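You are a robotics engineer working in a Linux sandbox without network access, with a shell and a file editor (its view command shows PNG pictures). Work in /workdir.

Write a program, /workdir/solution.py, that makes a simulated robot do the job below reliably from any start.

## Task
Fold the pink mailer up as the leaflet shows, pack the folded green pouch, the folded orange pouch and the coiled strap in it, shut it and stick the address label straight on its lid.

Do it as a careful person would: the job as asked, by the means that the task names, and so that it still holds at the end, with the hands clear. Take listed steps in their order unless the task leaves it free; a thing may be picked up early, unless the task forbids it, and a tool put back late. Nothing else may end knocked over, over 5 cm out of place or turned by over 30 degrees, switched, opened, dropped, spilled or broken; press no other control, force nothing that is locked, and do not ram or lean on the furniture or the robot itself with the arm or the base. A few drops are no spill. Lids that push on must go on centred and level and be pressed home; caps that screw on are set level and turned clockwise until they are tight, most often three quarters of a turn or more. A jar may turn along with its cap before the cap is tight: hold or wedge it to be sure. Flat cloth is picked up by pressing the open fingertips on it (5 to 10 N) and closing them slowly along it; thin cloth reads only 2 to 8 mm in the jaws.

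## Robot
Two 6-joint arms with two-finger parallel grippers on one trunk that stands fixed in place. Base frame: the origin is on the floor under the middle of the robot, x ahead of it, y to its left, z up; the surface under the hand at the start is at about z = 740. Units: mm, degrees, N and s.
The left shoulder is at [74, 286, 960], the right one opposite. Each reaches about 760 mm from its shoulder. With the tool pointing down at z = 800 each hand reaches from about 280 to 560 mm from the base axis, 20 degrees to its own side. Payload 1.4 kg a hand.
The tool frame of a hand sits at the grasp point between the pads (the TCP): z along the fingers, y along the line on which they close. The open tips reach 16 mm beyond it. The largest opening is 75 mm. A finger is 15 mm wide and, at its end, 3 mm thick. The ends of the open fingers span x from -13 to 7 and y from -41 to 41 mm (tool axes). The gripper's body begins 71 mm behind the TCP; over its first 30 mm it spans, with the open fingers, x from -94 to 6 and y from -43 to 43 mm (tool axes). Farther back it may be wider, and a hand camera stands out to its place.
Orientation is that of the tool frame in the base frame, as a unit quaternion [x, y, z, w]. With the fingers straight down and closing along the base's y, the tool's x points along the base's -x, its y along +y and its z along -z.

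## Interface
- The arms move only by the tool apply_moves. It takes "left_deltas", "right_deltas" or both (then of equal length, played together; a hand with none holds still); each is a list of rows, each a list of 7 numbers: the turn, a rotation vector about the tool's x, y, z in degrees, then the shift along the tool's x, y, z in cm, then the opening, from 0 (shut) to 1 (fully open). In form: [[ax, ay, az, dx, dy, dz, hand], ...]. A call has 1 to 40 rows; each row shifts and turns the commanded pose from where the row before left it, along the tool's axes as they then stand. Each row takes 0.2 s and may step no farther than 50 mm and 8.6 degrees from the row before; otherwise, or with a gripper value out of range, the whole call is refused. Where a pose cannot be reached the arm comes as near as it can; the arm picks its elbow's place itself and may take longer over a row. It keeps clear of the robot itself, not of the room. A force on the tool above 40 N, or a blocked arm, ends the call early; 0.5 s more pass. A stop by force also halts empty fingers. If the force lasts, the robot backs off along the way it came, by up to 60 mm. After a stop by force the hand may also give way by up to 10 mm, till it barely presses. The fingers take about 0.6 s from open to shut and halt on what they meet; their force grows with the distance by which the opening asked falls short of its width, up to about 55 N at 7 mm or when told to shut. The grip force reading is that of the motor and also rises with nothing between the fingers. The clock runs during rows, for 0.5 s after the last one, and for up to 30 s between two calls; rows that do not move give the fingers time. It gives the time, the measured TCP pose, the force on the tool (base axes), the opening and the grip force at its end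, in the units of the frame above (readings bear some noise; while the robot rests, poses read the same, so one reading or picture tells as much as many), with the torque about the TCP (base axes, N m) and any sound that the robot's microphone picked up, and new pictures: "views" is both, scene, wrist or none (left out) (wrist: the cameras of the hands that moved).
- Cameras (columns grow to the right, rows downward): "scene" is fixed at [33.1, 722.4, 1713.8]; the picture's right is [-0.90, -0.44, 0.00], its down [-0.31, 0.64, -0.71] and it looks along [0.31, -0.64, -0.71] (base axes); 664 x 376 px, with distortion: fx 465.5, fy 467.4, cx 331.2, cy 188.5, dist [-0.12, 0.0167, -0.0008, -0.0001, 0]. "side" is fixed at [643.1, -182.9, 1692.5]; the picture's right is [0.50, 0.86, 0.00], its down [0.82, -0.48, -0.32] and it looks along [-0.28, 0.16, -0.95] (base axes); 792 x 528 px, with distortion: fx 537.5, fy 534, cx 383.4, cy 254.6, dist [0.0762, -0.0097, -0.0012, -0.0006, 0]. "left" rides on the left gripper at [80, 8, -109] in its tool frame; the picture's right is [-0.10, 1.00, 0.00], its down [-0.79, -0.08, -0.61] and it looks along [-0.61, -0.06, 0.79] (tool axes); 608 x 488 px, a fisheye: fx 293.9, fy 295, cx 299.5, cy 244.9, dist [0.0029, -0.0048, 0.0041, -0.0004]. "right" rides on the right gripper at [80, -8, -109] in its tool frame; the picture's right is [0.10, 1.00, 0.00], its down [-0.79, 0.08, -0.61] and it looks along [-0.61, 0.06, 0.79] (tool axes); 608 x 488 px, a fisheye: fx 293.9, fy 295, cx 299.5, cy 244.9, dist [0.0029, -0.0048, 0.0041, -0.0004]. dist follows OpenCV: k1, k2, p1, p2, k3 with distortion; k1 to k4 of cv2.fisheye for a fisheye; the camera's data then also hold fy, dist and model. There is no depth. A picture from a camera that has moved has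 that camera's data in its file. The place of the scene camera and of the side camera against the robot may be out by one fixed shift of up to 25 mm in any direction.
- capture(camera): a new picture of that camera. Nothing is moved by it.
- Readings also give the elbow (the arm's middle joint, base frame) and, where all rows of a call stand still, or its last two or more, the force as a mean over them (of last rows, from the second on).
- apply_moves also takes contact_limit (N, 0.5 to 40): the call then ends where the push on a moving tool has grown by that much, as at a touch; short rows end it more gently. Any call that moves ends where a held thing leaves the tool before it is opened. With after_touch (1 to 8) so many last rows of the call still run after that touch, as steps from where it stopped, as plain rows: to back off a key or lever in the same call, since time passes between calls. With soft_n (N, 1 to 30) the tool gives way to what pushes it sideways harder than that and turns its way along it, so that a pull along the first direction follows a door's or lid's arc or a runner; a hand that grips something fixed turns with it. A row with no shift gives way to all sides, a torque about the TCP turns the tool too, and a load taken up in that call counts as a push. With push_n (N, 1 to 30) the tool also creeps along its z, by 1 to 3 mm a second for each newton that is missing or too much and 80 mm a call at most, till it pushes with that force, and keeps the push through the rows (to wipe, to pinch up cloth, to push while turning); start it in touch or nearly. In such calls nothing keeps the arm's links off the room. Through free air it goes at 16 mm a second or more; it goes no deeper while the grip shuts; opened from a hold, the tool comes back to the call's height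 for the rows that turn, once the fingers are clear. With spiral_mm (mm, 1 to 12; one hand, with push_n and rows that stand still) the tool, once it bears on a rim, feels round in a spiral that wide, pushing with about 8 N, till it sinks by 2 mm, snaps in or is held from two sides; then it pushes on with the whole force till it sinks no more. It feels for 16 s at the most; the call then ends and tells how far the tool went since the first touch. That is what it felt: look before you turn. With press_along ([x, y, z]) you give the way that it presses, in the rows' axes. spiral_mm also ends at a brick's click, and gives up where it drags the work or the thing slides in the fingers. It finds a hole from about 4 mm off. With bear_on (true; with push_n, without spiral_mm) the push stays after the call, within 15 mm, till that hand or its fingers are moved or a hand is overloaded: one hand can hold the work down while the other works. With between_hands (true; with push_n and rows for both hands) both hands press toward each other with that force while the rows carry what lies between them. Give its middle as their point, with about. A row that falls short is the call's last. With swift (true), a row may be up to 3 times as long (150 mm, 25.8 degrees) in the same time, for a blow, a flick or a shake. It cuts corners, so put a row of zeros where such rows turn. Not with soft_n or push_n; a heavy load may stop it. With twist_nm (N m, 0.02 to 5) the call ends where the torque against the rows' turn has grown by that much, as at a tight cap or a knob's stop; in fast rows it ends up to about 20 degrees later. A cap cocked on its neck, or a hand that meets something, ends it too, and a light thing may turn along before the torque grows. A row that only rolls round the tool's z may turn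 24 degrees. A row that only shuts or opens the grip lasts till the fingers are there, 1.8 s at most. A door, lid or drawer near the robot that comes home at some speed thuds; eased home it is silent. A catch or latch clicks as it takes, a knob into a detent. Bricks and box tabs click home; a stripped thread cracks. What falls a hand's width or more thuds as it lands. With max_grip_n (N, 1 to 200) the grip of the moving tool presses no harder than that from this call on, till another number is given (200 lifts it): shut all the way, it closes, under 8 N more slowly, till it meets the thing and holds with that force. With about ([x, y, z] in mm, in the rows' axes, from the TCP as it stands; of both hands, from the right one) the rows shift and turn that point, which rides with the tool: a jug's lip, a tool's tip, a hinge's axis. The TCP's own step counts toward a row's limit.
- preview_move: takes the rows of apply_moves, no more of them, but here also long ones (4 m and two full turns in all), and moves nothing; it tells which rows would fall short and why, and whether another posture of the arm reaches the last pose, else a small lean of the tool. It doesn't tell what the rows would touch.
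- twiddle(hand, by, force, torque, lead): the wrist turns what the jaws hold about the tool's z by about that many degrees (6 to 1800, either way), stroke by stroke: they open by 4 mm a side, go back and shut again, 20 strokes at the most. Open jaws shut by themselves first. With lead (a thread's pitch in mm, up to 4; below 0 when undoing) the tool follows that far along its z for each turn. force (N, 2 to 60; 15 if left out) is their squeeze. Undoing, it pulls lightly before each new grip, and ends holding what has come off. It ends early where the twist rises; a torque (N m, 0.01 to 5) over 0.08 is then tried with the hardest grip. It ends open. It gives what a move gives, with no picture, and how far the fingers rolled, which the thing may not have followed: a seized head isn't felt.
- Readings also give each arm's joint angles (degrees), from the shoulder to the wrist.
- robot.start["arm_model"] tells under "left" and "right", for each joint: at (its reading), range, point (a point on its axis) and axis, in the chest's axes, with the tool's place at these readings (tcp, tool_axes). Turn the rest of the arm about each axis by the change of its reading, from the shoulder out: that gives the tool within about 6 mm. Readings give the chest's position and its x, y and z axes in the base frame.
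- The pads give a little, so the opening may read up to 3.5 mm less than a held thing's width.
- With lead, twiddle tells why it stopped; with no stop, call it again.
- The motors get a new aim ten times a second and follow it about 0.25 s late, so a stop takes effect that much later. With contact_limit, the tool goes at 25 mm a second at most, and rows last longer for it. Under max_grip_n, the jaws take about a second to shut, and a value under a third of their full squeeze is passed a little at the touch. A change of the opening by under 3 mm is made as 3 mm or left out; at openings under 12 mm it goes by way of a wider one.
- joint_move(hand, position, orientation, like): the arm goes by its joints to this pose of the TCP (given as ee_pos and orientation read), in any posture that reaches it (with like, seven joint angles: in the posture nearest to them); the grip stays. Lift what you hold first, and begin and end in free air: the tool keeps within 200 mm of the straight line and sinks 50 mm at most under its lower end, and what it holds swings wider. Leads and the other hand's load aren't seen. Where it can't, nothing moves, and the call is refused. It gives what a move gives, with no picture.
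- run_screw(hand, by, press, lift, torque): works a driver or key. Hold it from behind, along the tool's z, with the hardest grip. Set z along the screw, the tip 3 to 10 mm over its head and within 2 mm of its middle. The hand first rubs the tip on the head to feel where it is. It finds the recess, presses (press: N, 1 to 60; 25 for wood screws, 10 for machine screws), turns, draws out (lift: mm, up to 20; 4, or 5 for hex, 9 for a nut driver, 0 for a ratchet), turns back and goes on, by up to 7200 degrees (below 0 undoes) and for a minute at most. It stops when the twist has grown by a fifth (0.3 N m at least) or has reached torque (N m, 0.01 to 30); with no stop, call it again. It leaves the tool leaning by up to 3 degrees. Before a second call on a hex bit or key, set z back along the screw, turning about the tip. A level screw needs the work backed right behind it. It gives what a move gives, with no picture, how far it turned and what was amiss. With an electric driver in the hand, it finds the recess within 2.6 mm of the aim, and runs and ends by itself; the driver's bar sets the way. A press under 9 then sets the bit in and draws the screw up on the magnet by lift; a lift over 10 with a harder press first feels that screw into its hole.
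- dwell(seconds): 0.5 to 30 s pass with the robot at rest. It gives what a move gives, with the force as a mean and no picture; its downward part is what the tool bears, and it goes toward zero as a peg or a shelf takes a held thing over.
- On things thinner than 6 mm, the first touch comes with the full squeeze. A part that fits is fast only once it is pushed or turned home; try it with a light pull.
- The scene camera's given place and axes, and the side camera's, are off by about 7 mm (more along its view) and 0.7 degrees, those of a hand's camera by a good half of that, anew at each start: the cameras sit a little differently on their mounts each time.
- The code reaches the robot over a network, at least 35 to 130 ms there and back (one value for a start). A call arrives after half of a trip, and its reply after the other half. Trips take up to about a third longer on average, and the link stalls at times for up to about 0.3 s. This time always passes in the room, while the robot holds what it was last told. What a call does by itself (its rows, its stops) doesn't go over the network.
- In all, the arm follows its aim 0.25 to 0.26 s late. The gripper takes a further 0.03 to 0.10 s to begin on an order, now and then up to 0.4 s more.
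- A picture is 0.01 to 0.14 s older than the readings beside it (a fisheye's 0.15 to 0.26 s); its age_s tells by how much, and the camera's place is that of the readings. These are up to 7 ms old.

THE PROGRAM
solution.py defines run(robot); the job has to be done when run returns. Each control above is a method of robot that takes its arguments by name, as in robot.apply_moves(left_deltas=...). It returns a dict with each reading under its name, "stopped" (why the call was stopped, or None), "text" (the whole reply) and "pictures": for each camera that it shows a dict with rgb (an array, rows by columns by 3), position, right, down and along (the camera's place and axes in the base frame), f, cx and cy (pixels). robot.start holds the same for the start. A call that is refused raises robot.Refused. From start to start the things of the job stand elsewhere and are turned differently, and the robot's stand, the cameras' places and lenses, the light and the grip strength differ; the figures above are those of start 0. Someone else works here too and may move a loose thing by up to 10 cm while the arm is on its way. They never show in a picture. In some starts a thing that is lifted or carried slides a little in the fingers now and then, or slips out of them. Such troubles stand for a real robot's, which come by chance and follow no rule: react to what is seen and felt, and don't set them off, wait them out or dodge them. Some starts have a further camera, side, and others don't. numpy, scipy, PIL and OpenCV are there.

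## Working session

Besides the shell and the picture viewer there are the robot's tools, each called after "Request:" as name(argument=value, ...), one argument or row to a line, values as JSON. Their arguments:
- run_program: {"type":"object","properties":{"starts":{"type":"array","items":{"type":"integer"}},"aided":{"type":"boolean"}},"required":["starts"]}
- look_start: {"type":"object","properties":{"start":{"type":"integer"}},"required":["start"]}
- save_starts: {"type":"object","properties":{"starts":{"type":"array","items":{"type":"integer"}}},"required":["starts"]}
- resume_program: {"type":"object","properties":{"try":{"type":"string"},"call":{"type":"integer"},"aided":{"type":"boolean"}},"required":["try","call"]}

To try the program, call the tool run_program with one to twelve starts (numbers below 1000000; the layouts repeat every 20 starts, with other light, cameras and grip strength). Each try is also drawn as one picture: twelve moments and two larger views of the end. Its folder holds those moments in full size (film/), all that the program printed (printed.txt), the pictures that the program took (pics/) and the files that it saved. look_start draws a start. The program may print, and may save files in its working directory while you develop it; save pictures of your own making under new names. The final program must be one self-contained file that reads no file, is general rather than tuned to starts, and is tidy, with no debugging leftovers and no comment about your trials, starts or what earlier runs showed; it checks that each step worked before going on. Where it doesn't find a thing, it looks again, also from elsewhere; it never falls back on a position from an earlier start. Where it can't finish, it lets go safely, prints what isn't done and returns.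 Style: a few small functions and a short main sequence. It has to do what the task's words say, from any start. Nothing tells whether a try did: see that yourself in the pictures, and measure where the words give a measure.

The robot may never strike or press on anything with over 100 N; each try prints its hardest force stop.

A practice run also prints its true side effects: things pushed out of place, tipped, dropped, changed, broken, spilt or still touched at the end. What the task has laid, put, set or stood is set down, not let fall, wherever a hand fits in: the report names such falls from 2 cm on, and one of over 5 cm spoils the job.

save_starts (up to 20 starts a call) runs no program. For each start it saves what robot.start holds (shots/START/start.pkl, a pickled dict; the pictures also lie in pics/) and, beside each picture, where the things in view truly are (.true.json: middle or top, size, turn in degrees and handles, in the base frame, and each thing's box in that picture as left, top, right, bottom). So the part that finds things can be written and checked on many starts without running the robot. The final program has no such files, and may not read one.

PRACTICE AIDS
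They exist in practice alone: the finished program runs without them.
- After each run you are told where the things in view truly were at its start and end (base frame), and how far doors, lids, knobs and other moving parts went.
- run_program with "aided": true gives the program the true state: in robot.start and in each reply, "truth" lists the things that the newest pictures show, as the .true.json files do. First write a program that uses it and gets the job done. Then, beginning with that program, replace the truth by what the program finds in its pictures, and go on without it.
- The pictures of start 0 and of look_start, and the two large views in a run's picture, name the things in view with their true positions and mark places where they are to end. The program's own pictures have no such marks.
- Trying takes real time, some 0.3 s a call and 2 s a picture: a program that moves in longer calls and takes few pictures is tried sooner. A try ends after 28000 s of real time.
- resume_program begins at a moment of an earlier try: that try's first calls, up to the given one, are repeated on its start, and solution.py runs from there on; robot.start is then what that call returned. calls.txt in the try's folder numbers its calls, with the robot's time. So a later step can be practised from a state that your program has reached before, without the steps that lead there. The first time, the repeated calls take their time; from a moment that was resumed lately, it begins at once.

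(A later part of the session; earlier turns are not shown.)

```bash
cd /workdir && cat solution.py && cat dev/s2.py
```

```text
import sys; sys.path.insert(0,'/workdir/dev')
from s2 import *
def run(robot):
    b=Dev(robot,('050_start1',77)); A=b.ang; A.update(back=85,Lbear=-27,Rbear=-27)
    b.wait(3); uncurl(b,1); b.look('rest',('right',),True)
    front_wall(b); front_over(b); A.update(front=88,Lfear=-18,Rfear=-18)
    unhold(b,-1); ready(b,1,-1); hold(b,-1)
    ear(b,1,1,-30); A.update(Rbear=88); ear(b,1,-1); A.update(Rfear=88)
    unhold(b,-1); ready(b,1,-1); hold(b,1)
    ear(b,-1,1,-30); A.update(Lbear=88); ear(b,-1,-1); A.update(Lfear=88); ready(b,-1)
from exp import *
def frame(x,y,yaw): return pose(rot(Z,yaw),[x,y,740])
def D(ln,az): return np.array([-np.sin(np.radians(ln))*np.cos(np.radians(az)),np.sin(np.radians(ln))*np.sin(np.radians(az)),-np.cos(np.radians(ln))])
OUT=(1,0,0); NEAR=(0,-1,0)
def hold(b,s,u=45,v=0,F=20,ln=8,fw=20,x=NEAR,z=2.7):
    h=HAND[s]; H=lambda dz,f=0:b.W(s,[u,v,z+dz],L(-ln,fw),x=x,force=(0,0,-f))
    b.path({h:[H(85),H(12)]}); b.path({h:[H(0),H(0,F)]},30); b.tell(h,'hold')
def unhold(b,s,d=85):
    h=HAND[s]; b.path({h:[(b.goal[h],None),b.up(h,d)]})
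def curl(b,s,p,d,x,tilt,F=23,grip=6,fw=0):
    h=HAND[s]; d=np.array(d,float)
    def C(z,t,g,f=0): return b.W(s,[*p,z],rot(d,fw)@(-Z*polar(t)[0]+d*polar(t)[1]),x=x,gap=g,pad=-d,force=(0,0,-f),at=np.interp(t,(-3,3),(.35,1)))
    b.path({h:[C(60,-3,75),C(12,-3,75)]}); b.path({h:[C(2.7,-3,75),C(2.7,-3,75,F)]},30)
    T,g,w=C(2.7,-3,69,F); b.path({h:[(T,45,w)]*8},max_grip_n=grip); g=b.last[h+'_finger_gap']
    b.path({h:[(T,45,w) for T,_,w in (C(2.7,t,g,F) for t in np.linspace(-3,tilt,6))]},spin=12); b.tell(h,'tilt')
def uncurl(b,s):
    h=HAND[s]; b.path({h:[(b.goal[h],75,b.load[h])]*3+[(b.goal[h],75),b.up(h,50)]},max_grip_n=200)
def precurl(b,s):
    curl(b,s,(151,0),X,NEAR,35); b.wait(3); b.look('curl',(HAND[s],)); uncurl(b,s)
    b.path({HAND[s]:[b.W(s,[230,0,110],L(-10),gap=40)]}); b.look('rest',(HAND[s],),True)
def wallpt(k,a,r,off=0):
    v,z=np.array([56.6,1.4])+r*polar(a)+off*polar(a-90); return k*v,z
def wallf(k,a,f,steep=0):
    F=f*polar(a+90+steep); return (0,k*F[0],F[1])
def back_wall(b):
    def P(a,u,r,ln,az,f=0,off=0,steep=0): return b.W(1,[u,*wallpt(1,a,r,off)],D(ln,az),force=wallf(1,a,f,steep))
    b.path({'right':[P(25,170,160,45,30),P(8,125,195,60,30)]})
    curl(b,-1,(110,48),Y,OUT,5,grip=8); b.look('curl',('left',))
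    b.path({'right':[P(2,100,198,62,30),P(3,56,198,62,30)]},60); b.tell('right'); uncurl(b,-1); b.look('under',('right',))
    hold(b,-1,50,-35,ln=25,fw=0,x=OUT)
    up=lambda A:[P(a,np.interp(a,(5,25),(55,48)),198-max(0,a-60)/3,62,30-a/3.2,min(a/15,1.2),min(a/10,5)) for a in A]
    b.path({'right':up(np.arange(5,81,5))},100); b.tell('right'); b.look('up',('right',)); b.wait(2)
    b.path({'right':[w[:2] for w in up(np.arange(75,24,-10))]},100); unhold(b,-1); b.look('low',('right',),True)
    hold(b,-1,152,-15,ln=30,fw=0)
    b.path({'right':up(np.arange(30,96,5))+[P(105,10,175,55,0,1.3,5),P(120,10,150,48,0,1.5,5),P(135,10,130,42,0,1.9,5)]},100); b.tell('right'); b.look('over',('right',))
    b.path({'right':[P(136,10,100,38,0,2.5,4),P(137,10,70,34,0,3.6,3),P(138,10,48,30,0,5.3,3)]},60); b.tell('right'); b.look('slid',('right',))
    b.path({'right':[P(141,10,48,30,0,12,2,12),P(149,10,48,30,0,27,1,12)]},20); b.tell('right'); b.look('press',('right',))
    b.wait(6); b.look('held',('right',))
    b.path({'right':[P(140,10,48,30,0,5,3),P(125,30,50,42,0,2,7),P(105,50,50,52,0,1,8),P(80,70,50,52,0,0,10),P(70,120,50,52,0,0,14),P(70,190,80,45,10,0,14)]},80); b.look('rest',('right','side'),True)
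def cage_front(b,G):
    C=lambda s,u,v,z,M,f=(0,0,0): b.W(s,[u,v,z],L(-10,0),x=OUT,M=M,force=f)
    both=lambda *w:{HAND[s]:[C(s,*x) for x in w] for s in(1,-1)}
    M=b.M
    b.path(both((163,-72,80,M),(163,-72,15,M)))
    b.path(both((163,-72,0,M,(0,0,-2)),*[(148,-60,0,blend(M,G,t),(-2,2,-2)) for t in np.linspace(0,1,6)]),50)
    b.path(both((160,-70,2,G),(163,-72,60,G)),80); b.M=G; b.look('moved',follow=True)
def front_curl(b):
    curl(b,1,(55,-46),-Y,OUT,15,F=22,grip=8); b.look('curl',('right',)); b.wait(4); uncurl(b,1); b.look('rest',('right',),True)
def front_wall(b):
    def P(a,r,n=0,f=0,ln=28,depth=0):
        v,z=np.array([56.6,1.4])+r*polar(a)+1.4*polar(a-90); F=f*polar(a+90)-n*polar(a)
        return b.W(1,[65,-v,z],L(-np.interp(a,(10,90),(5,30)),ln),x=OUT,gap=np.interp(a,(60,100),(45,25)),pad=-Y,depth=depth,force=(0,-F[0],F[1]))
    b.path({'right':[P(60,80,ln=10,depth=9),P(30,78,depth=9),P(8,70,depth=9)]}); hold(b,-1,50,8,F=25,ln=30,fw=16,x=OUT)
    b.path({'right':[P(8,60,depth=9),P(8,60,4,0,depth=9)]},25); b.tell('right'); b.look('pad',('right',))
    for A in((12,20,30),(40,50,60),(70,80,90,100)):
        b.path({'right':[P(a,60,np.interp(a,(20,55),(4,0)),min(3.8,(a-8)/4),depth=9) if a<=60 else P(a,51,0,4.5,ln=30-(a-60)/8) for a in A]},30); b.tell('right'); b.look(f'a{A[-1]}',('right',)); b.need('f',A[-1]-20)
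    b.path({'right':[P(a,51,0,f,ln=25) for a,f in((90,2),(70,0),(45,0))]+[P(45,90)]},60); b.look('rest',('right',),True)
def angle(b,h,k):
    p=tf(inv(b.M)@b.real(h),TIP); return np.degrees(np.arctan2(p[2]-1.4,k*p[1]-56.6))+3
def fpush(b,s,a,f=0,r=48,off=2.5,steep=0,u=30):
    return b.W(s,[u,*wallpt(-1,a,r,off)],L(-15,np.interp(a,(45,90,140),(24,33,22))),x=OUT,force=wallf(-1,a,f,steep))
def front_over(b):
    P=lambda *a,**k:fpush(b,1,*a,**k)
    unhold(b,-1); hold(b,-1,150,0,ln=25,fw=15)
    b.path({'right':[P(50,0,85,14),P(45,0,50,10)]})
    b.path({'right':[P(a,np.clip((a-55)/9,0,5.3)) for a in range(55,136,10)]},50); b.look('135',('right',))
    for f in range(12,31,3):
        a=angle(b,'right',-1); b.path({'right':[P(a+3,f,off=1.5,steep=12)]*8},20); b.look(f'{f} {angle(b,"right",-1):.0f}',('right',))
        if angle(b,'right',-1)>149: break
    b.path({'right':[P(150,10,off=1.5,steep=12)]},20); b.wait(3); b.look('held',('right',))
    b.path({'right':[P(140,5),P(120,2),P(100,0),P(80),P(70),P(70,0,100,10)]},60); b.look('rest',('right','side'),True)
def earway(b,s,k,e,off=5,f=0,hgt=20,r=40,wall=84):
    up=np.r_[0,k*polar(wall)[0],polar(wall)[1]]; inn=np.r_[0,-k*polar(wall)[1],polar(wall)[0]]
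    c,n=polar(e); rad=c*X+n*inn; tan=-n*X+c*inn; p=np.array([92.4,k*56.6,1.4])+hgt*up+r*rad-off*tan
    if k>0: return b.W(s,p,D(48,np.interp(e,(-40,0,70,150),(-15,12,42,75))),force=f*tan)
    return b.W(s,p-np.interp(e,(110,150),(5,0))*tan,D(42,np.interp(e,(-30,0,50),(15,5,-12))),x=OUT,force=f*tan)
def ear(b,s,k,e0=-20,peak=150):
    h=HAND[s]; E=lambda *a,**kw:earway(b,s,k,*a,**kw)
    b.path({h:[E(e0,14,hgt=95,r=85),E(e0,16,r=70,hgt=30),E(e0,16)]})
    b.path({h:[E(e,5,min(1.6,(e-e0)/15)) for e in range(e0,peak+1,10)]},70); b.tell(h); b.wait(3); b.look('ear',(h,))
    b.path({h:[E(e) for e in (130,105,85,65)]+[E(55,15,hgt=75,r=60)]},90); b.look('rest',(h,),True)
def bpush(b,s,a,off=9,u=78,r=42,f=0): return b.W(s,[u,*wallpt(1,a,r,off)],D(52,0),force=wallf(1,a,f))
def restore(b,s):
    h=HAND[s]; P=lambda *a,**k:bpush(b,s,*a,**k)
    away=[P(72,14),P(72,14,130),P(72,14,180,80)]
    b.path({h:away[::-1]}); b.path({h:[P(91,7,f=1)]},40); b.look('up',(h,)); b.path({h:away})
    P=lambda *a,**k:fpush(b,s,*a,u=70,**k)
    away=[P(72,0,45,10),P(72,0,100,10)]
    b.path({h:away[::-1]}); b.path({h:[P(91,1,45,2)]},40); b.look('up',(h,)); b.path({h:away}); b.look('restored',(h,),True)
def raise_(b,s):
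    h=HAND[s]; O=np.array([95.7,1.4])
    def C(al,ga,r,ln,f=0,gap=0,az=30):
        u,z=O+61.1*polar(al)+6.8*polar((al+ga)/2)+r*polar(ga)+3*polar(ga-90); fu,fz=f*polar(ga+90)
        return b.W(s,[u,-5,z],D(ln,az),force=(fu,0,fz),gap=gap)
    S=lambda u,z,ln=57:b.W(s,[u,-5,z],D(ln,15))
    b.path({h:[S(250,70,45),S(245,12)]}); b.path({h:[S(240,3),S(205,3)]},40)
    b.path({h:[C(al,al+25,38,57,1.2,az=15+al/6) for al in range(0,51,10)]+[C(al,al+28,40,55,2) for al in range(60,91,10)]},60); b.tell(h); b.look('up',(h,))
def straddle(b,s,ga,r,ln,fw=22,f=0,slack=1,v=-5):
    P=np.array([95.7,62.5])+6.8*polar((90+ga)/2)+r*polar(ga)+1.4*polar(ga-90)
    gap=min(75,(97+slack-P[0])/np.cos(np.radians(ln))); fu,fz=f*polar(ga+90)
    z=rot(Y,ln)@rot(X,fw)@-Z
    return b.W(s,[P[0],v,P[1]],z,x=rot(Y,ln)@-Y,gap=gap,pad=-X,force=(fu,0,fz))
def palm(b,s,z,f,gap,fw=48,v=34):
    T,g,w=b.W(s,[92.3,v,z],L(0,fw),gap=gap); F=-f*Z
    return T,g,np.r_[F,np.cross(T[:3,:3]@[6,0,-71]/1000,F)]
def roll(b,s):
    h=HAND[s]; S=lambda *a,**k:straddle(b,s,*a,**k); P=lambda *a,**k:palm(b,s,*a,**k)
    raise_(b,s)
    b.path({h:[S(120,40,55,22,2,v=-5),S(140,40,50,28,2.5,v=8),S(160,40,42,36,2.5,v=20),S(180,38,33,42,2.5,v=28)]},40,25); b.tell(h); b.look('180',(h,))
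    for A in(((200,40,25,45),(220,42,15,48)),((240,42,7,48),),((256,44,2,48),)):
        b.path({h:[S(*a,f=2.5 if a[0]<230 else 1.5,v=34) for a in A]},30,20); b.tell(h); b.look(str(A[-1][0]),(h,))
    b.path({h:[P(16,0,14)]},20); b.tell(h); b.look('14',(h,))
    b.path({h:[P(12,5,14)]},15); b.tell(h); b.look('dn',(h,))
    b.path({h:[P(10,20,14)]},15); b.tell(h); b.look('press',(h,))
    b.path({h:[P(10,20,0)]*5}); b.tell(h); b.look('pinch',(h,))
    b.path({h:[P(10,0,14),P(14,0,30)]}); b.look('open',(h,'side'))

def ready(b,*S): b.path({HAND[s]:[b.W(s,[200,-50,120],D(25,50))] for s in S})
def hold(b,s,u=45,v=-5,F=20,ln=8,fw=28,x=NEAR,z=2.7):
    h=HAND[s]; H=lambda dz,f=0:b.W(s,[u,v,z+dz],L(-ln,fw),x=x,force=(0,0,-f))
    b.path({h:[H(85),H(12)]}); b.path({h:[H(0),H(0,F)]},30); b.tell(h,'hold')
def curl(b,s,p,d,x,tilt,F=23,grip=6,fw=0,span=71):
    h=HAND[s]; d=np.array(d,float)
    for t0,at in((-3.5,.25),(-4.5,.1),(-6,0)):
        def C(z,t,g,f=0): return b.W(s,[*p,z],rot(d,fw)@(-Z*polar(t)[0]+d*polar(t)[1]),x=x,gap=g,pad=-d,force=(0,0,-f),at=np.interp(t,(t0,t0+6),(at,1)))
        b.path({h:[C(60,t0,75),C(12,t0,75)]},max_grip_n=200); b.path({h:[C(2.7,t0,75),C(2.7,t0,75,F)]},30)
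        T,g,w=C(2.7,t0,span-2,F); b.path({h:[(T,span-11,w)]*8},max_grip_n=grip); g=b.last[h+'_finger_gap']; b.tell(h,'shut')
        if g>span-9: break
        b.path({h:[(T,g),b.up(h,20)]})
    b.path({h:[(T,span-16,w) for T,_,w in (C(2.7,t,g,F) for t in np.linspace(t0,tilt,6))]},spin=12); b.tell(h,'tilt')
def press_wall(b,P,key,goal=149):
    a=138; h='right'
    for f in range(12,36,2):
        b.path({h:[P(a+2,f)]*8},20); b.tell(h); b.look(f'{f}',(h,),only=('bwall','fwall','Rbear','Rfear')); a=b.now.get(key,a+5)
        if a>=goal: break
    b.path({h:[P(a,9)]},40); b.wait(3); b.look('held',(h,))
def back_up(b):
    def P(a,u,r,ln,az,f=0,off=0,steep=0): return b.W(1,[u,*wallpt(1,a,r,off)],D(ln,az),force=wallf(1,a,f,steep))
    b.path({'right':[P(25,170,160,45,30),P(8,125,195,60,30)]})
    curl(b,-1,(110,48),Y,OUT,5,grip=8,span=66); b.look('curl',('left',))
    b.path({'right':[P(2,100,198,62,30),P(3,56,198,62,30)]},60); b.tell('right'); uncurl(b,-1); b.look('under',('right',))
    hold(b,-1,50,-35,ln=25,fw=0,x=OUT)
    up=lambda A:[P(a,np.interp(a,(5,25),(55,48)),198-max(0,a-60)/3,62,30-a/3.2,min(a/15,1.2),min(a/10,5)) for a in A]
    b.path({'right':up(np.arange(5,81,5))},100); b.tell('right'); b.look('up',('right',)); b.wait(2)
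    b.path({'right':[w[:2] for w in up(np.arange(75,24,-10))]},100); unhold(b,-1); b.look('low',('right',),True)
    hold(b,-1,152,-15,ln=30,fw=0)
    b.path({'right':up(np.arange(30,96,5))+[P(105,10,175,55,0,1.3,5),P(120,10,150,48,0,1.5,5),P(135,10,130,42,0,1.9,5)]},100); b.tell('right'); b.look('over',('right',))
    b.path({'right':[P(136,10,100,38,0,2.5,4),P(137,10,70,34,0,3.6,3),P(138,10,48,30,0,5.3,3)]},60); b.tell('right'); b.look('slid',('right',))
    press_wall(b,lambda a,f:P(a,10,48,30,0,f,2,12),'b')
    b.path({'right':[P(140,10,48,30,0,5,3),P(125,30,50,42,0,2,7),P(105,50,50,52,0,1,8),P(80,70,50,52,0,0,10),P(70,120,50,52,0,0,22),P(70,190,80,45,10,0,22)]},80); b.look('rest',('right','side'),True)
def shove(b,G):
    both=lambda *w:{HAND[s]:[b.W(s,[78,v,z],L(-24,34),x=OUT,M=M) for v,z,M in w] for s in(1,-1)}
    b.path(both((20,90,b.M),(30,16,b.M))); b.path(both(*[(53,16,blend(b.M,G,t)) for t in np.linspace(0,1,4)]),50); b.M=G
    b.path(both((25,20,G),(10,90,G))); b.look('shoved',('right',),True)
def front_curl(b):
    b.path({'right':[b.W(1,[100,-70,90],L(0,5),x=OUT,gap=75)]})
    curl(b,1,(55,-46),-Y,OUT,15,F=22,grip=8); b.look('curl',('right',)); b.wait(3); uncurl(b,1); b.look('rest',('right',),True)
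def front_over(b):
    P=lambda *a,**k:fpush(b,1,*a,**k)
    unhold(b,-1); b.path({'left':[b.W(-1,[130,-20,100],L(-25,20),x=OUT)]}); hold(b,-1,150,0,ln=25,fw=20,x=OUT)
    b.path({'right':[P(50,0,85,14),P(45,0,50,10)]})
    b.path({'right':[P(a,np.clip((a-55)/9,0,5.3)) for a in range(55,136,10)]},50); b.look('135',('right',)); b.need('f',120)
    press_wall(b,lambda a,f:P(a,f,off=1.5,steep=12),'f')
    b.path({'right':[P(140,5),P(120,2),P(100,0),P(80),P(70),P(70,0,100,10)]},60); b.look('rest',('right','side'),True)
def earway(b,s,k,e,off=5,f=0,hgt=20,r=None,wall=84):
    up=np.r_[0,k*polar(wall)[0],polar(wall)[1]]; inn=np.r_[0,-k*polar(wall)[1],polar(wall)[0]]
    r=r or np.interp(e,(-40,10),(52,38))
    c,n=polar(e); rad=c*X+n*inn; tan=-n*X+c*inn; p=np.array([92.4,k*56.6,1.4])+hgt*up+r*rad-off*tan
    if k>0: return b.W(s,p,D(48,np.interp(e,(-30,0,70,150),(10,15,45,80))),force=f*tan)
    return b.W(s,p-np.interp(e,(110,150),(5,0))*tan,D(42,np.interp(e,(-30,0,50),(15,5,-2))),x=OUT,force=f*tan)
def uncurl(b,s):
    h=HAND[s]; b.path({h:[(b.goal[h],75,b.load[h]*.8),(b.goal[h],75),b.up(h,50)]},max_grip_n=200)
```

```bash
cd /workdir && cat dev/exp.py && cat dev/lib.py
```

```text
from cal import *
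import sys, glob, re
TIP=np.array([0.,0,16])
def aim(zdir,xhint):
    z=unit(zdir); x=unit(np.asarray(xhint,float)-z*np.dot(xhint,z)); return np.c_[x,np.cross(z,x),z]
def lean(toward,deg):
    return unit(toward)*np.sin(np.radians(deg))-Z*np.cos(np.radians(deg))
SHORT={'left ':'L','right ':'R','front ':'f','back ':'b','outer wall':'out','inner wall':'inn','wall top':'top','lid wing':'wing','tuck flap':'tuck'}
class Halt(Exception): pass
class Dev(Bot):
    def __init__(self,robot,resume=None):
        self.sn=int(re.search(r'start(\d+)',os.getcwd()).group(1)); sys.stdout=open('log.txt','w',buffering=1)
        super().__init__(robot)
        s0=pickle.load(open(f'/workdir/shots/{self.sn}/start.pkl','rb')); self.arm={h:Arm(s0,h) for h in HANDS}
        self.states={}; self.load={h:np.zeros(6) for h in HANDS}
        if resume:
            self.states={k:v for k,v in pickle.load(open(f'/workdir/runs/{resume[0]}/states.pkl','rb')).items() if k<=resume[1]}
            self.cmd,self.grip,self.goal,self.M,self.last=copy.deepcopy(self.states[resume[1]]); self.n=resume[1]; self.load=self.last.get('load',self.load)
        else: self.M=mailer_frame(robot.start)
        f=f'/workdir/dev/cal_{self.sn}.pkl'
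        if not os.path.exists(f): pickle.dump(self.calib(),open(f,'wb'))
        self.tr=pickle.load(open(f,'rb'))
        if not resume: self.goal={h:self.real(h) for h in HANDS}
    def calib(self):
        rng=np.random.default_rng(1); out={}
        park={'left':pose(DOWN,[300,380,960]),'right':pose(DOWN,[300,-380,960])}; self.rows({h:[park[h]] for h in HANDS})
        for h,sg in (('left',-1),('right',1)):
            cs=[]
            while len(cs)<10:
                p=tf(self.M,[sg*rng.uniform(-30,120),rng.uniform(-30,130),rng.uniform(60,160)]); az=np.degrees(np.arctan2(p[1]+sg*300,p[0]-60))
                T=pose(rot(Z,az)@rot(Y,rng.uniform(-40,8))@rot(X,rng.uniform(-30,30))@rot(Z,rng.uniform(-80,80))@DOWN,p)
                if p[0]<290 or min(self.arm[h].ik(blend(self.cmd[h],T,s))[1] for s in (.25,.5,.75,1))<6: continue
                self.go(h,T); self.go(h,T); cs.append(self.snap(h))
            self.go(h,park[h]); out[h]=calibrate(self.arm[h],cs,self.M); print(out[h].info)
        return out
    def save(self):
        if hasattr(self,'goal'):
            self.states[self.n]=copy.deepcopy((self.cmd,self.grip,self.goal,self.M,{**{k:v for k,v in self.last.items() if k not in('pictures','text')},'load':self.load})); pickle.dump(self.states,open('states.pkl','wb'))
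    def real(self,h): return self.tr[h].true(self.arm[h].ik(self.at(h),self.q(h))[0])
    def tool(self,R,p,tip=TIP): return self.M@pose(R,np.asarray(p,float)-R@np.asarray(tip,float))
    def move(self,paths,grips=None,step=25,turn=7,**kw):
        paths={h:(p if isinstance(p,list) else [p]) for h,p in paths.items()}; n=max(len(p) for p in paths.values())
        out={h:[] for h in paths}; q={h:self.q(h) for h in paths}; worst={h:99 for h in paths}
        for i in range(n):
            nxt={h:p[min(i,len(p)-1)] for h,p in paths.items()}
            m=int(max(1,*[np.ceil(max(np.linalg.norm(nxt[h][:3,3]-self.goal[h][:3,3])/step,np.linalg.norm(rotvec(self.goal[h][:3,:3].T@nxt[h][:3,:3]))/turn)-1e-6) for h in paths]))
            for h in paths:
                for k in range(m):
                    C,q[h],mg=self.tr[h].command(blend(self.goal[h],nxt[h],(k+1)/m),q[h]); out[h].append(C)
                    if mg<worst[h]: worst[h]=mg; wq=q[h]
                self.goal[h]=nxt[h]
        for h in paths:
            if worst[h]<2: print('  ?? margin',h,worst[h],wq)
            if worst[h]<-5: raise SystemExit
        r=self.rows(out,grips,step=48,turn=8.4,**kw)
        if r['stopped'] or 'out of reach' in r['text']:
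            for h in paths: self.goal[h]=self.real(h)
        self.save(); return r
    def tell(self,h,tag='',tip=TIP):
        A=inv(self.M)@self.real(h); G=inv(self.M)@self.goal[h]
        print(f"[{self.n}] {tag} {h[0]} tip {tf(A,tip)} err {tf(A,tip)-tf(G,tip)} {rotvec(A[:3,:3]@G[:3,:3].T)} F {self.M[:3,:3].T@self.last[h+'_ft_force']} gap {self.last[h+'_finger_gap']}")
    def look(self,tag='',cams=('side',),follow=False,only=None):
        T={}
        for c in cams: rec=self.snap(c,tag); T.update(truth(rec))
        m=T.get('pink mailer')
        def nm(k):
            for a,b_ in SHORT.items(): k=k.replace(a,b_)
            return k
        Mn=mailer_frame(rec) if m else self.M; D=inv(self.M)@Mn
        print(f"[{self.n}] {tag} t={self.last['time_s']} moved {D[:2,3]} {rotvec(D[:3,:3])[2]:.0f} z {m and m['centre'][2]} tilt {m and m['tilt']} |",' '.join(f"{nm(k)}={t['now']:.0f}" for k,t in sorted(T.items()) if 'now' in t and (abs(t['now'])>.5 if only is None else nm(k) in only)))
        if follow: self.M=Mn
        self.now={nm(k).replace('wall',''):t['now'] for k,t in T.items() if 'now' in t}
        self.save(); return T
    def wait(self,s): self.last=self.robot.apply_moves(right_deltas=[[0]*6+[self.grip['right']]]*int(s*5)); self.n+=1; self.save()
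    def need(self,k,lo,hi=999):
        if not lo<=self.now.get(k,lo)<=hi: print('  !! need',k,self.now[k]); raise Halt

    def path(self,paths,speed=120,spin=35,**kw):
        """paths: {hand: [(T,gap)...]} ; gap in mm or None"""
        paths={h:(p if isinstance(p,list) else [p]) for h,p in paths.items()}; n=max(map(len,paths.values()))
        goals={h:[] for h in paths}; seq={h:[] for h in paths}; gap={h:self.grip[h]*75 for h in paths}; q={h:self.q(h) for h in paths}; worst={h:(99,0) for h in paths}
        for i in range(n):
            nxt={h:p[min(i,len(p)-1)] for h,p in paths.items()}
            m=int(max(1,*[np.ceil(max(np.linalg.norm(nxt[h][0][:3,3]-self.goal[h][:3,3])*5/speed,np.linalg.norm(rotvec(self.goal[h][:3,:3].T@nxt[h][0][:3,:3]))*5/spin,np.linalg.norm((nxt[h][2][:3] if len(nxt[h])>2 else 0)-self.load[h][:3])/3)-1e-6) for h in paths]))
            for h,(T,g,*w) in nxt.items():
                g=gap[h] if g is None else g; w=w[0] if w else np.zeros(6)
                for k in range(1,m+1):
                    C,q[h],mg=self.tr[h].command(blend(self.goal[h],T,k/m),q[h],self.load[h]+(w-self.load[h])*k/m); seq[h].append((C,gap[h]+(g-gap[h])*k/m)); goals[h].append(blend(self.goal[h],T,k/m))
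                    if mg<worst[h][0]: worst[h]=(mg,q[h],i)
                self.goal[h]=T; gap[h]=g; self.load[h]=w
        for h in paths:
            if worst[h][0]<7: print('  ?? margin',self.n,h,*worst[h])
            if worst[h][0]<-5 and getattr(self,"strict",True): raise SystemExit
        self.check(goals,seq); i=0; N=len(seq[h])
        while i<N:
            args={}
            for h in seq:
                rows=args[h+'_deltas']=[]
                for C,g in seq[h][i:i+40]:
                    D=inv(self.cmd[h])@C; self.cmd[h]=C; self.grip[h]=float(np.clip(g/75,0,1))
                    rows.append([float(x) for x in (*rotvec(D[:3,:3]),*(D[:3,3]/10),self.grip[h])])
            r=self.last=self.robot.apply_moves(**args,**kw); self.n+=1
            extra=[l[:200] for l in r['text'].split('\n') if l and not l.startswith(('time_s','left_','right_','chest','left joints allow','right joints allow','stops so far'))]
            if extra: print('  ..',self.n,extra)
            if r['stopped'] and 'left the tool' in r['stopped']:
                i+=int(re.search(r'row (\d+)',r['stopped']).group(1))-1
                for h in seq: self.cmd[h]=self.at(h)
                continue
            if r['stopped'] or 'out of reach' in r['text']:
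                print('  !!',r['stopped']); self.snap('scene'); raise Halt
            i+=40
        self.save(); return r
    def W(self,s,p,z,x=(0,-1,0),gap=0,pad=None,M=None,depth=0,force=(0,0,0),at=None):
        """way point: fingertip at p in the mailer frame, mirrored for s=-1"""
        m=np.array([s,1,1.]); R=aim(m*z,m*x); tip=np.array([0,0,16.-depth])
        if pad is not None: tip[1]=gap/2*np.sign(R[:,1]@(m*pad))
        M=self.M if M is None else M; T=M@pose(R,m*p-R@tip); F=M[:3,:3]@(m*force)
        return T,gap,np.r_[F,np.cross(T[:3,:3]@(tip*[1,1 if at is None else at,1])/1000,F)]
    ang={}
    def check(self,*a): pass
    def back(self,h,d,gap=None): return self.goal[h]@pose(None,[0,0,-d]),gap
    def up(self,h,d,gap=None): return pose(None,[0,0,d])@self.goal[h],gap
HAND={1:'right',-1:'left'}
def L(u,v=0): return unit([np.tan(np.radians(u)),np.tan(np.radians(v)),-1])
def polar(a): return np.array([np.cos(np.radians(a)),np.sin(np.radians(a))])
import numpy as np, cv2, pickle, os
from scipy.spatial.transform import Rotation as Rot
np.set_printoptions(precision=1, suppress=True, linewidth=200)
HANDS = ('left', 'right')
def unit(v):
    v = np.asarray(v, float); return v/np.linalg.norm(v)
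def rot(axis, deg):
    x, y, z = unit(axis); a = np.radians(deg)
    K = np.array([[0,-z,y],[z,0,-x],[-y,x,0]])
    return np.eye(3)+np.sin(a)*K+(1-np.cos(a))*K@K
def pose(R=None, p=(0,0,0)):
    T = np.eye(4); T[:3,3] = p
    if R is not None: T[:3,:3] = R
    return T
def inv(T): return pose(T[:3,:3].T, -T[:3,:3].T@T[:3,3])
def tf(T, P): return np.asarray(P, float)@T[:3,:3].T+T[:3,3]
def turn_about(point, axis, deg):
    R = rot(axis, deg); return pose(R, np.asarray(point)-R@point)
def rotvec(R): return np.degrees(Rot.from_matrix(R).as_rotvec())
def expm(x): return pose(Rot.from_rotvec(np.radians(x[3:6])).as_matrix(), x[:3])
def blend(A, B, s):
    return pose(A[:3,:3]@Rot.from_rotvec(np.radians(rotvec(A[:3,:3].T@B[:3,:3]))*s).as_matrix(), A[:3,3]*(1-s)+B[:3,3]*s)
DOWN = np.diag([-1.,1,-1])
X, Y, Z = np.eye(3)
J = [0,1,3,4,5,6]
class Arm:
    def __init__(self, start, hand):
        m = start['arm_model'][hand]
        C = pose(np.array(start['chest axes']).T, start['chest position'])
        self.at = np.array(m['at'])[J]; self.range = np.array(m['range'])[J]
        self.point = tf(C, np.array(m['point'])[J]); self.axis = np.array([unit(C[:3,:3]@m['axis'][j]) for j in J])
        self.tool = read_pose(start, hand); self.base = np.eye(4)
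    def fk(self, q, jac=False):
        T = self.base; P=[]; A=[]
        for p, a, d in zip(self.point, self.axis, np.asarray(q)-self.at):
            P.append(tf(T,p)); A.append(T[:3,:3]@a)
            T = T@turn_about(p, a, d)
        T = T@self.tool
        if not jac: return T
        P=np.array(P);A=np.array(A)
        return T, np.vstack([np.cross(A, T[:3,3]-P).T*np.pi/180, A.T]), P, A
    def ik(self, T, q=None):
        if q is None:
            d = T[:3,3]-120*T[:3,2]-self.point[0]
            q = np.array([np.degrees(np.arctan2(d[1],d[0]))*self.axis[0][2], 30, 90, 50, 90, 0.])
        q = np.array(q, float); W = np.array([1,1,1,3,3,3.])
        for _ in range(60):
            F, Jm, _, _ = self.fk(q, True)
            e = np.r_[T[:3,3]-F[:3,3], rotvec(T[:3,:3]@F[:3,:3].T)]*W
            if np.abs(e).max() < 0.05: break
            A = Jm*W[:,None]
            dq = np.linalg.solve(A.T@A+0.05*np.eye(6), A.T@e)
            q = q+dq*min(1, 20/np.abs(dq).max())
        margin = np.minimum(q-self.range[:,0], self.range[:,1]-q).min()
        return q, (margin if np.abs(e).max() < 1 else -99)
def read_pose(r, h): return pose(Rot.from_quat(r[h+'_orientation']).as_matrix(), r[h+'_ee_pos'])
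def cam_pose(c):
    R = np.array([c['right'], c['down'], c['along']], float).T
    u,_,v = np.linalg.svd(R)
    return pose(u@v, c['position'])
def project(c, P):
    """camera-frame points -> pixels"""
    x, y, z = np.moveaxis(np.asarray(P, float), -1, 0); k = c['dist']
    if c.get('model') == 'fisheye':
        r = np.hypot(x,y)+1e-9; t = np.arctan2(r,z); t2=t*t
        s = t*(1+t2*(k[0]+t2*(k[1]+t2*(k[2]+t2*k[3]))))/r
        u, v = x*s, y*s
    else:
        a, b = x/z, y/z; r2 = np.minimum(a*a+b*b, 2)
        s = 1+r2*(k[0]+r2*(k[1]+r2*k[4]))
        u = a*s+2*k[2]*a*b+k[3]*(r2+2*a*a); v = b*s+k[2]*(r2+2*b*b)+2*k[3]*a*b
    return np.stack([c['f']*u+c['cx'], c['fy']*v+c['cy']], -1)
def rays(c, px):
    K = np.array([[c['f'],0,c['cx']],[0,c['fy'],c['cy']],[0,0,1.]]); px=np.asarray(px,float); sh=px.shape[:-1]; px=px.reshape(-1,2)
    if c.get('model') == 'fisheye':
        m = (px-[c['cx'],c['cy']])/[c['f'],c['fy']]; s = np.linalg.norm(m,axis=1)+1e-9; t=s.copy(); k=c['dist']
        for _ in range(6):
            t2=t*t; t = s/(1+t2*(k[0]+t2*(k[1]+t2*(k[2]+t2*k[3]))))
        d = np.c_[m/s[:,None]*np.sin(t)[:,None], np.cos(t)]
    else:
        d = np.c_[cv2.undistortPoints(px[:,None], K, np.array(c['dist'],float))[:,0], np.ones(len(px))]
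        d /= np.linalg.norm(d,axis=1)[:,None]
    return d.reshape(*sh,3)
class Bot:
    def __init__(self, robot):
        self.robot = robot; self.last = robot.start; self.log=[]
        s0 = robot.start if 'arm_model' in robot.start else pickle.load(open('/workdir/shots/0/start.pkl','rb'))
        self.arm = {h: Arm(s0, h) for h in HANDS}
        self.cmd = {h: read_pose(robot.start, h) for h in HANDS}
        self.grip = {h: min(1,robot.start[h+'_finger_gap']/75) for h in HANDS}
        self.n=0
    def q(self, h): return np.array(self.last[h+'_joint angles'])[J]
    def at(self, h): return read_pose(self.last, h)
    def rows(self, paths, grips=None, step=25, turn=7, **kw):
        """paths: {hand: [T...]} of equal length"""
        n = max(len(p) for p in paths.values()); seq = {h: [] for h in paths}; prev = {h: self.cmd[h] for h in paths}
        for i in range(n):
            nxt = {h: p[min(i,len(p)-1)] for h,p in paths.items()}
            m = int(max(1, *[np.ceil(max(np.linalg.norm(nxt[h][:3,3]-prev[h][:3,3])/step, np.linalg.norm(rotvec(prev[h][:3,:3].T@nxt[h][:3,:3]))/turn)-1e-6) for h in paths]))
            for h in paths: seq[h] += [blend(prev[h], nxt[h], (k+1)/m) for k in range(m)]
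            prev = nxt
        for h,g in (grips or {}).items(): self.grip[h] = g
        N = len(next(iter(seq.values())))
        for i in range(0, N, 40):
            args = {}
            for h in seq:
                out = []
                for T in seq[h][i:i+40]:
                    D = inv(self.cmd[h])@T; self.cmd[h] = T
                    out.append([float(x) for x in (*rotvec(D[:3,:3]), *(D[:3,3]/10), self.grip[h])])
                args[h+'_deltas'] = out
            r = self.last = self.robot.apply_moves(**args, **kw); self.n+=1
            short = 'out of reach' in r['text']
            extra = [l for l in r['text'].split('\n') if not l.startswith(('time_s','left_','right_','chest','left joints allow','right joints allow'))]
            if extra: print('  ..', extra)
            if r['stopped'] or short:
                print('  !!', r['stopped'])
                for h in seq: self.cmd[h] = self.at(h)
                break
        return r
    def go(self, h, T, grip=None, **kw):
        return self.rows({h: T if isinstance(T, list) else [T]}, None if grip is None else {h: grip}, **kw)
    def say(self, h, tag=''):
        A=self.at(h); C=self.cmd[h]
        print(f"[{self.n}] {tag} {h} at {A[:3,3]} err {A[:3,3]-C[:3,3]} {rotvec(A[:3,:3]@C[:3,:3].T)} F {np.array(self.last[h+'_ft_force'])} gap {self.last[h+'_finger_gap']} t {self.last['time_s']}")
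    def snap(self, cam, tag=''):
        r = self.robot.capture(camera=cam); self.n+=1
        rec = dict(r['pictures'][cam]); rec.update(cam=cam, tag=tag, n=self.n, read={k:v for k,v in self.last.items() if k not in ('pictures','text','truth','arm_model')}, truth=r.get('truth'))
        pickle.dump(rec, open(f'snap_{self.n:04d}_{cam}.pkl','wb'))
        return rec
def truth(r): return {t['name'].replace('pink mailer ',''): t for t in r['truth']}
def mailer_frame(r):
    m = truth(r)['pink mailer']; return pose(rot(Z, m['yaw']), [*m['centre'][:2], 740])
```

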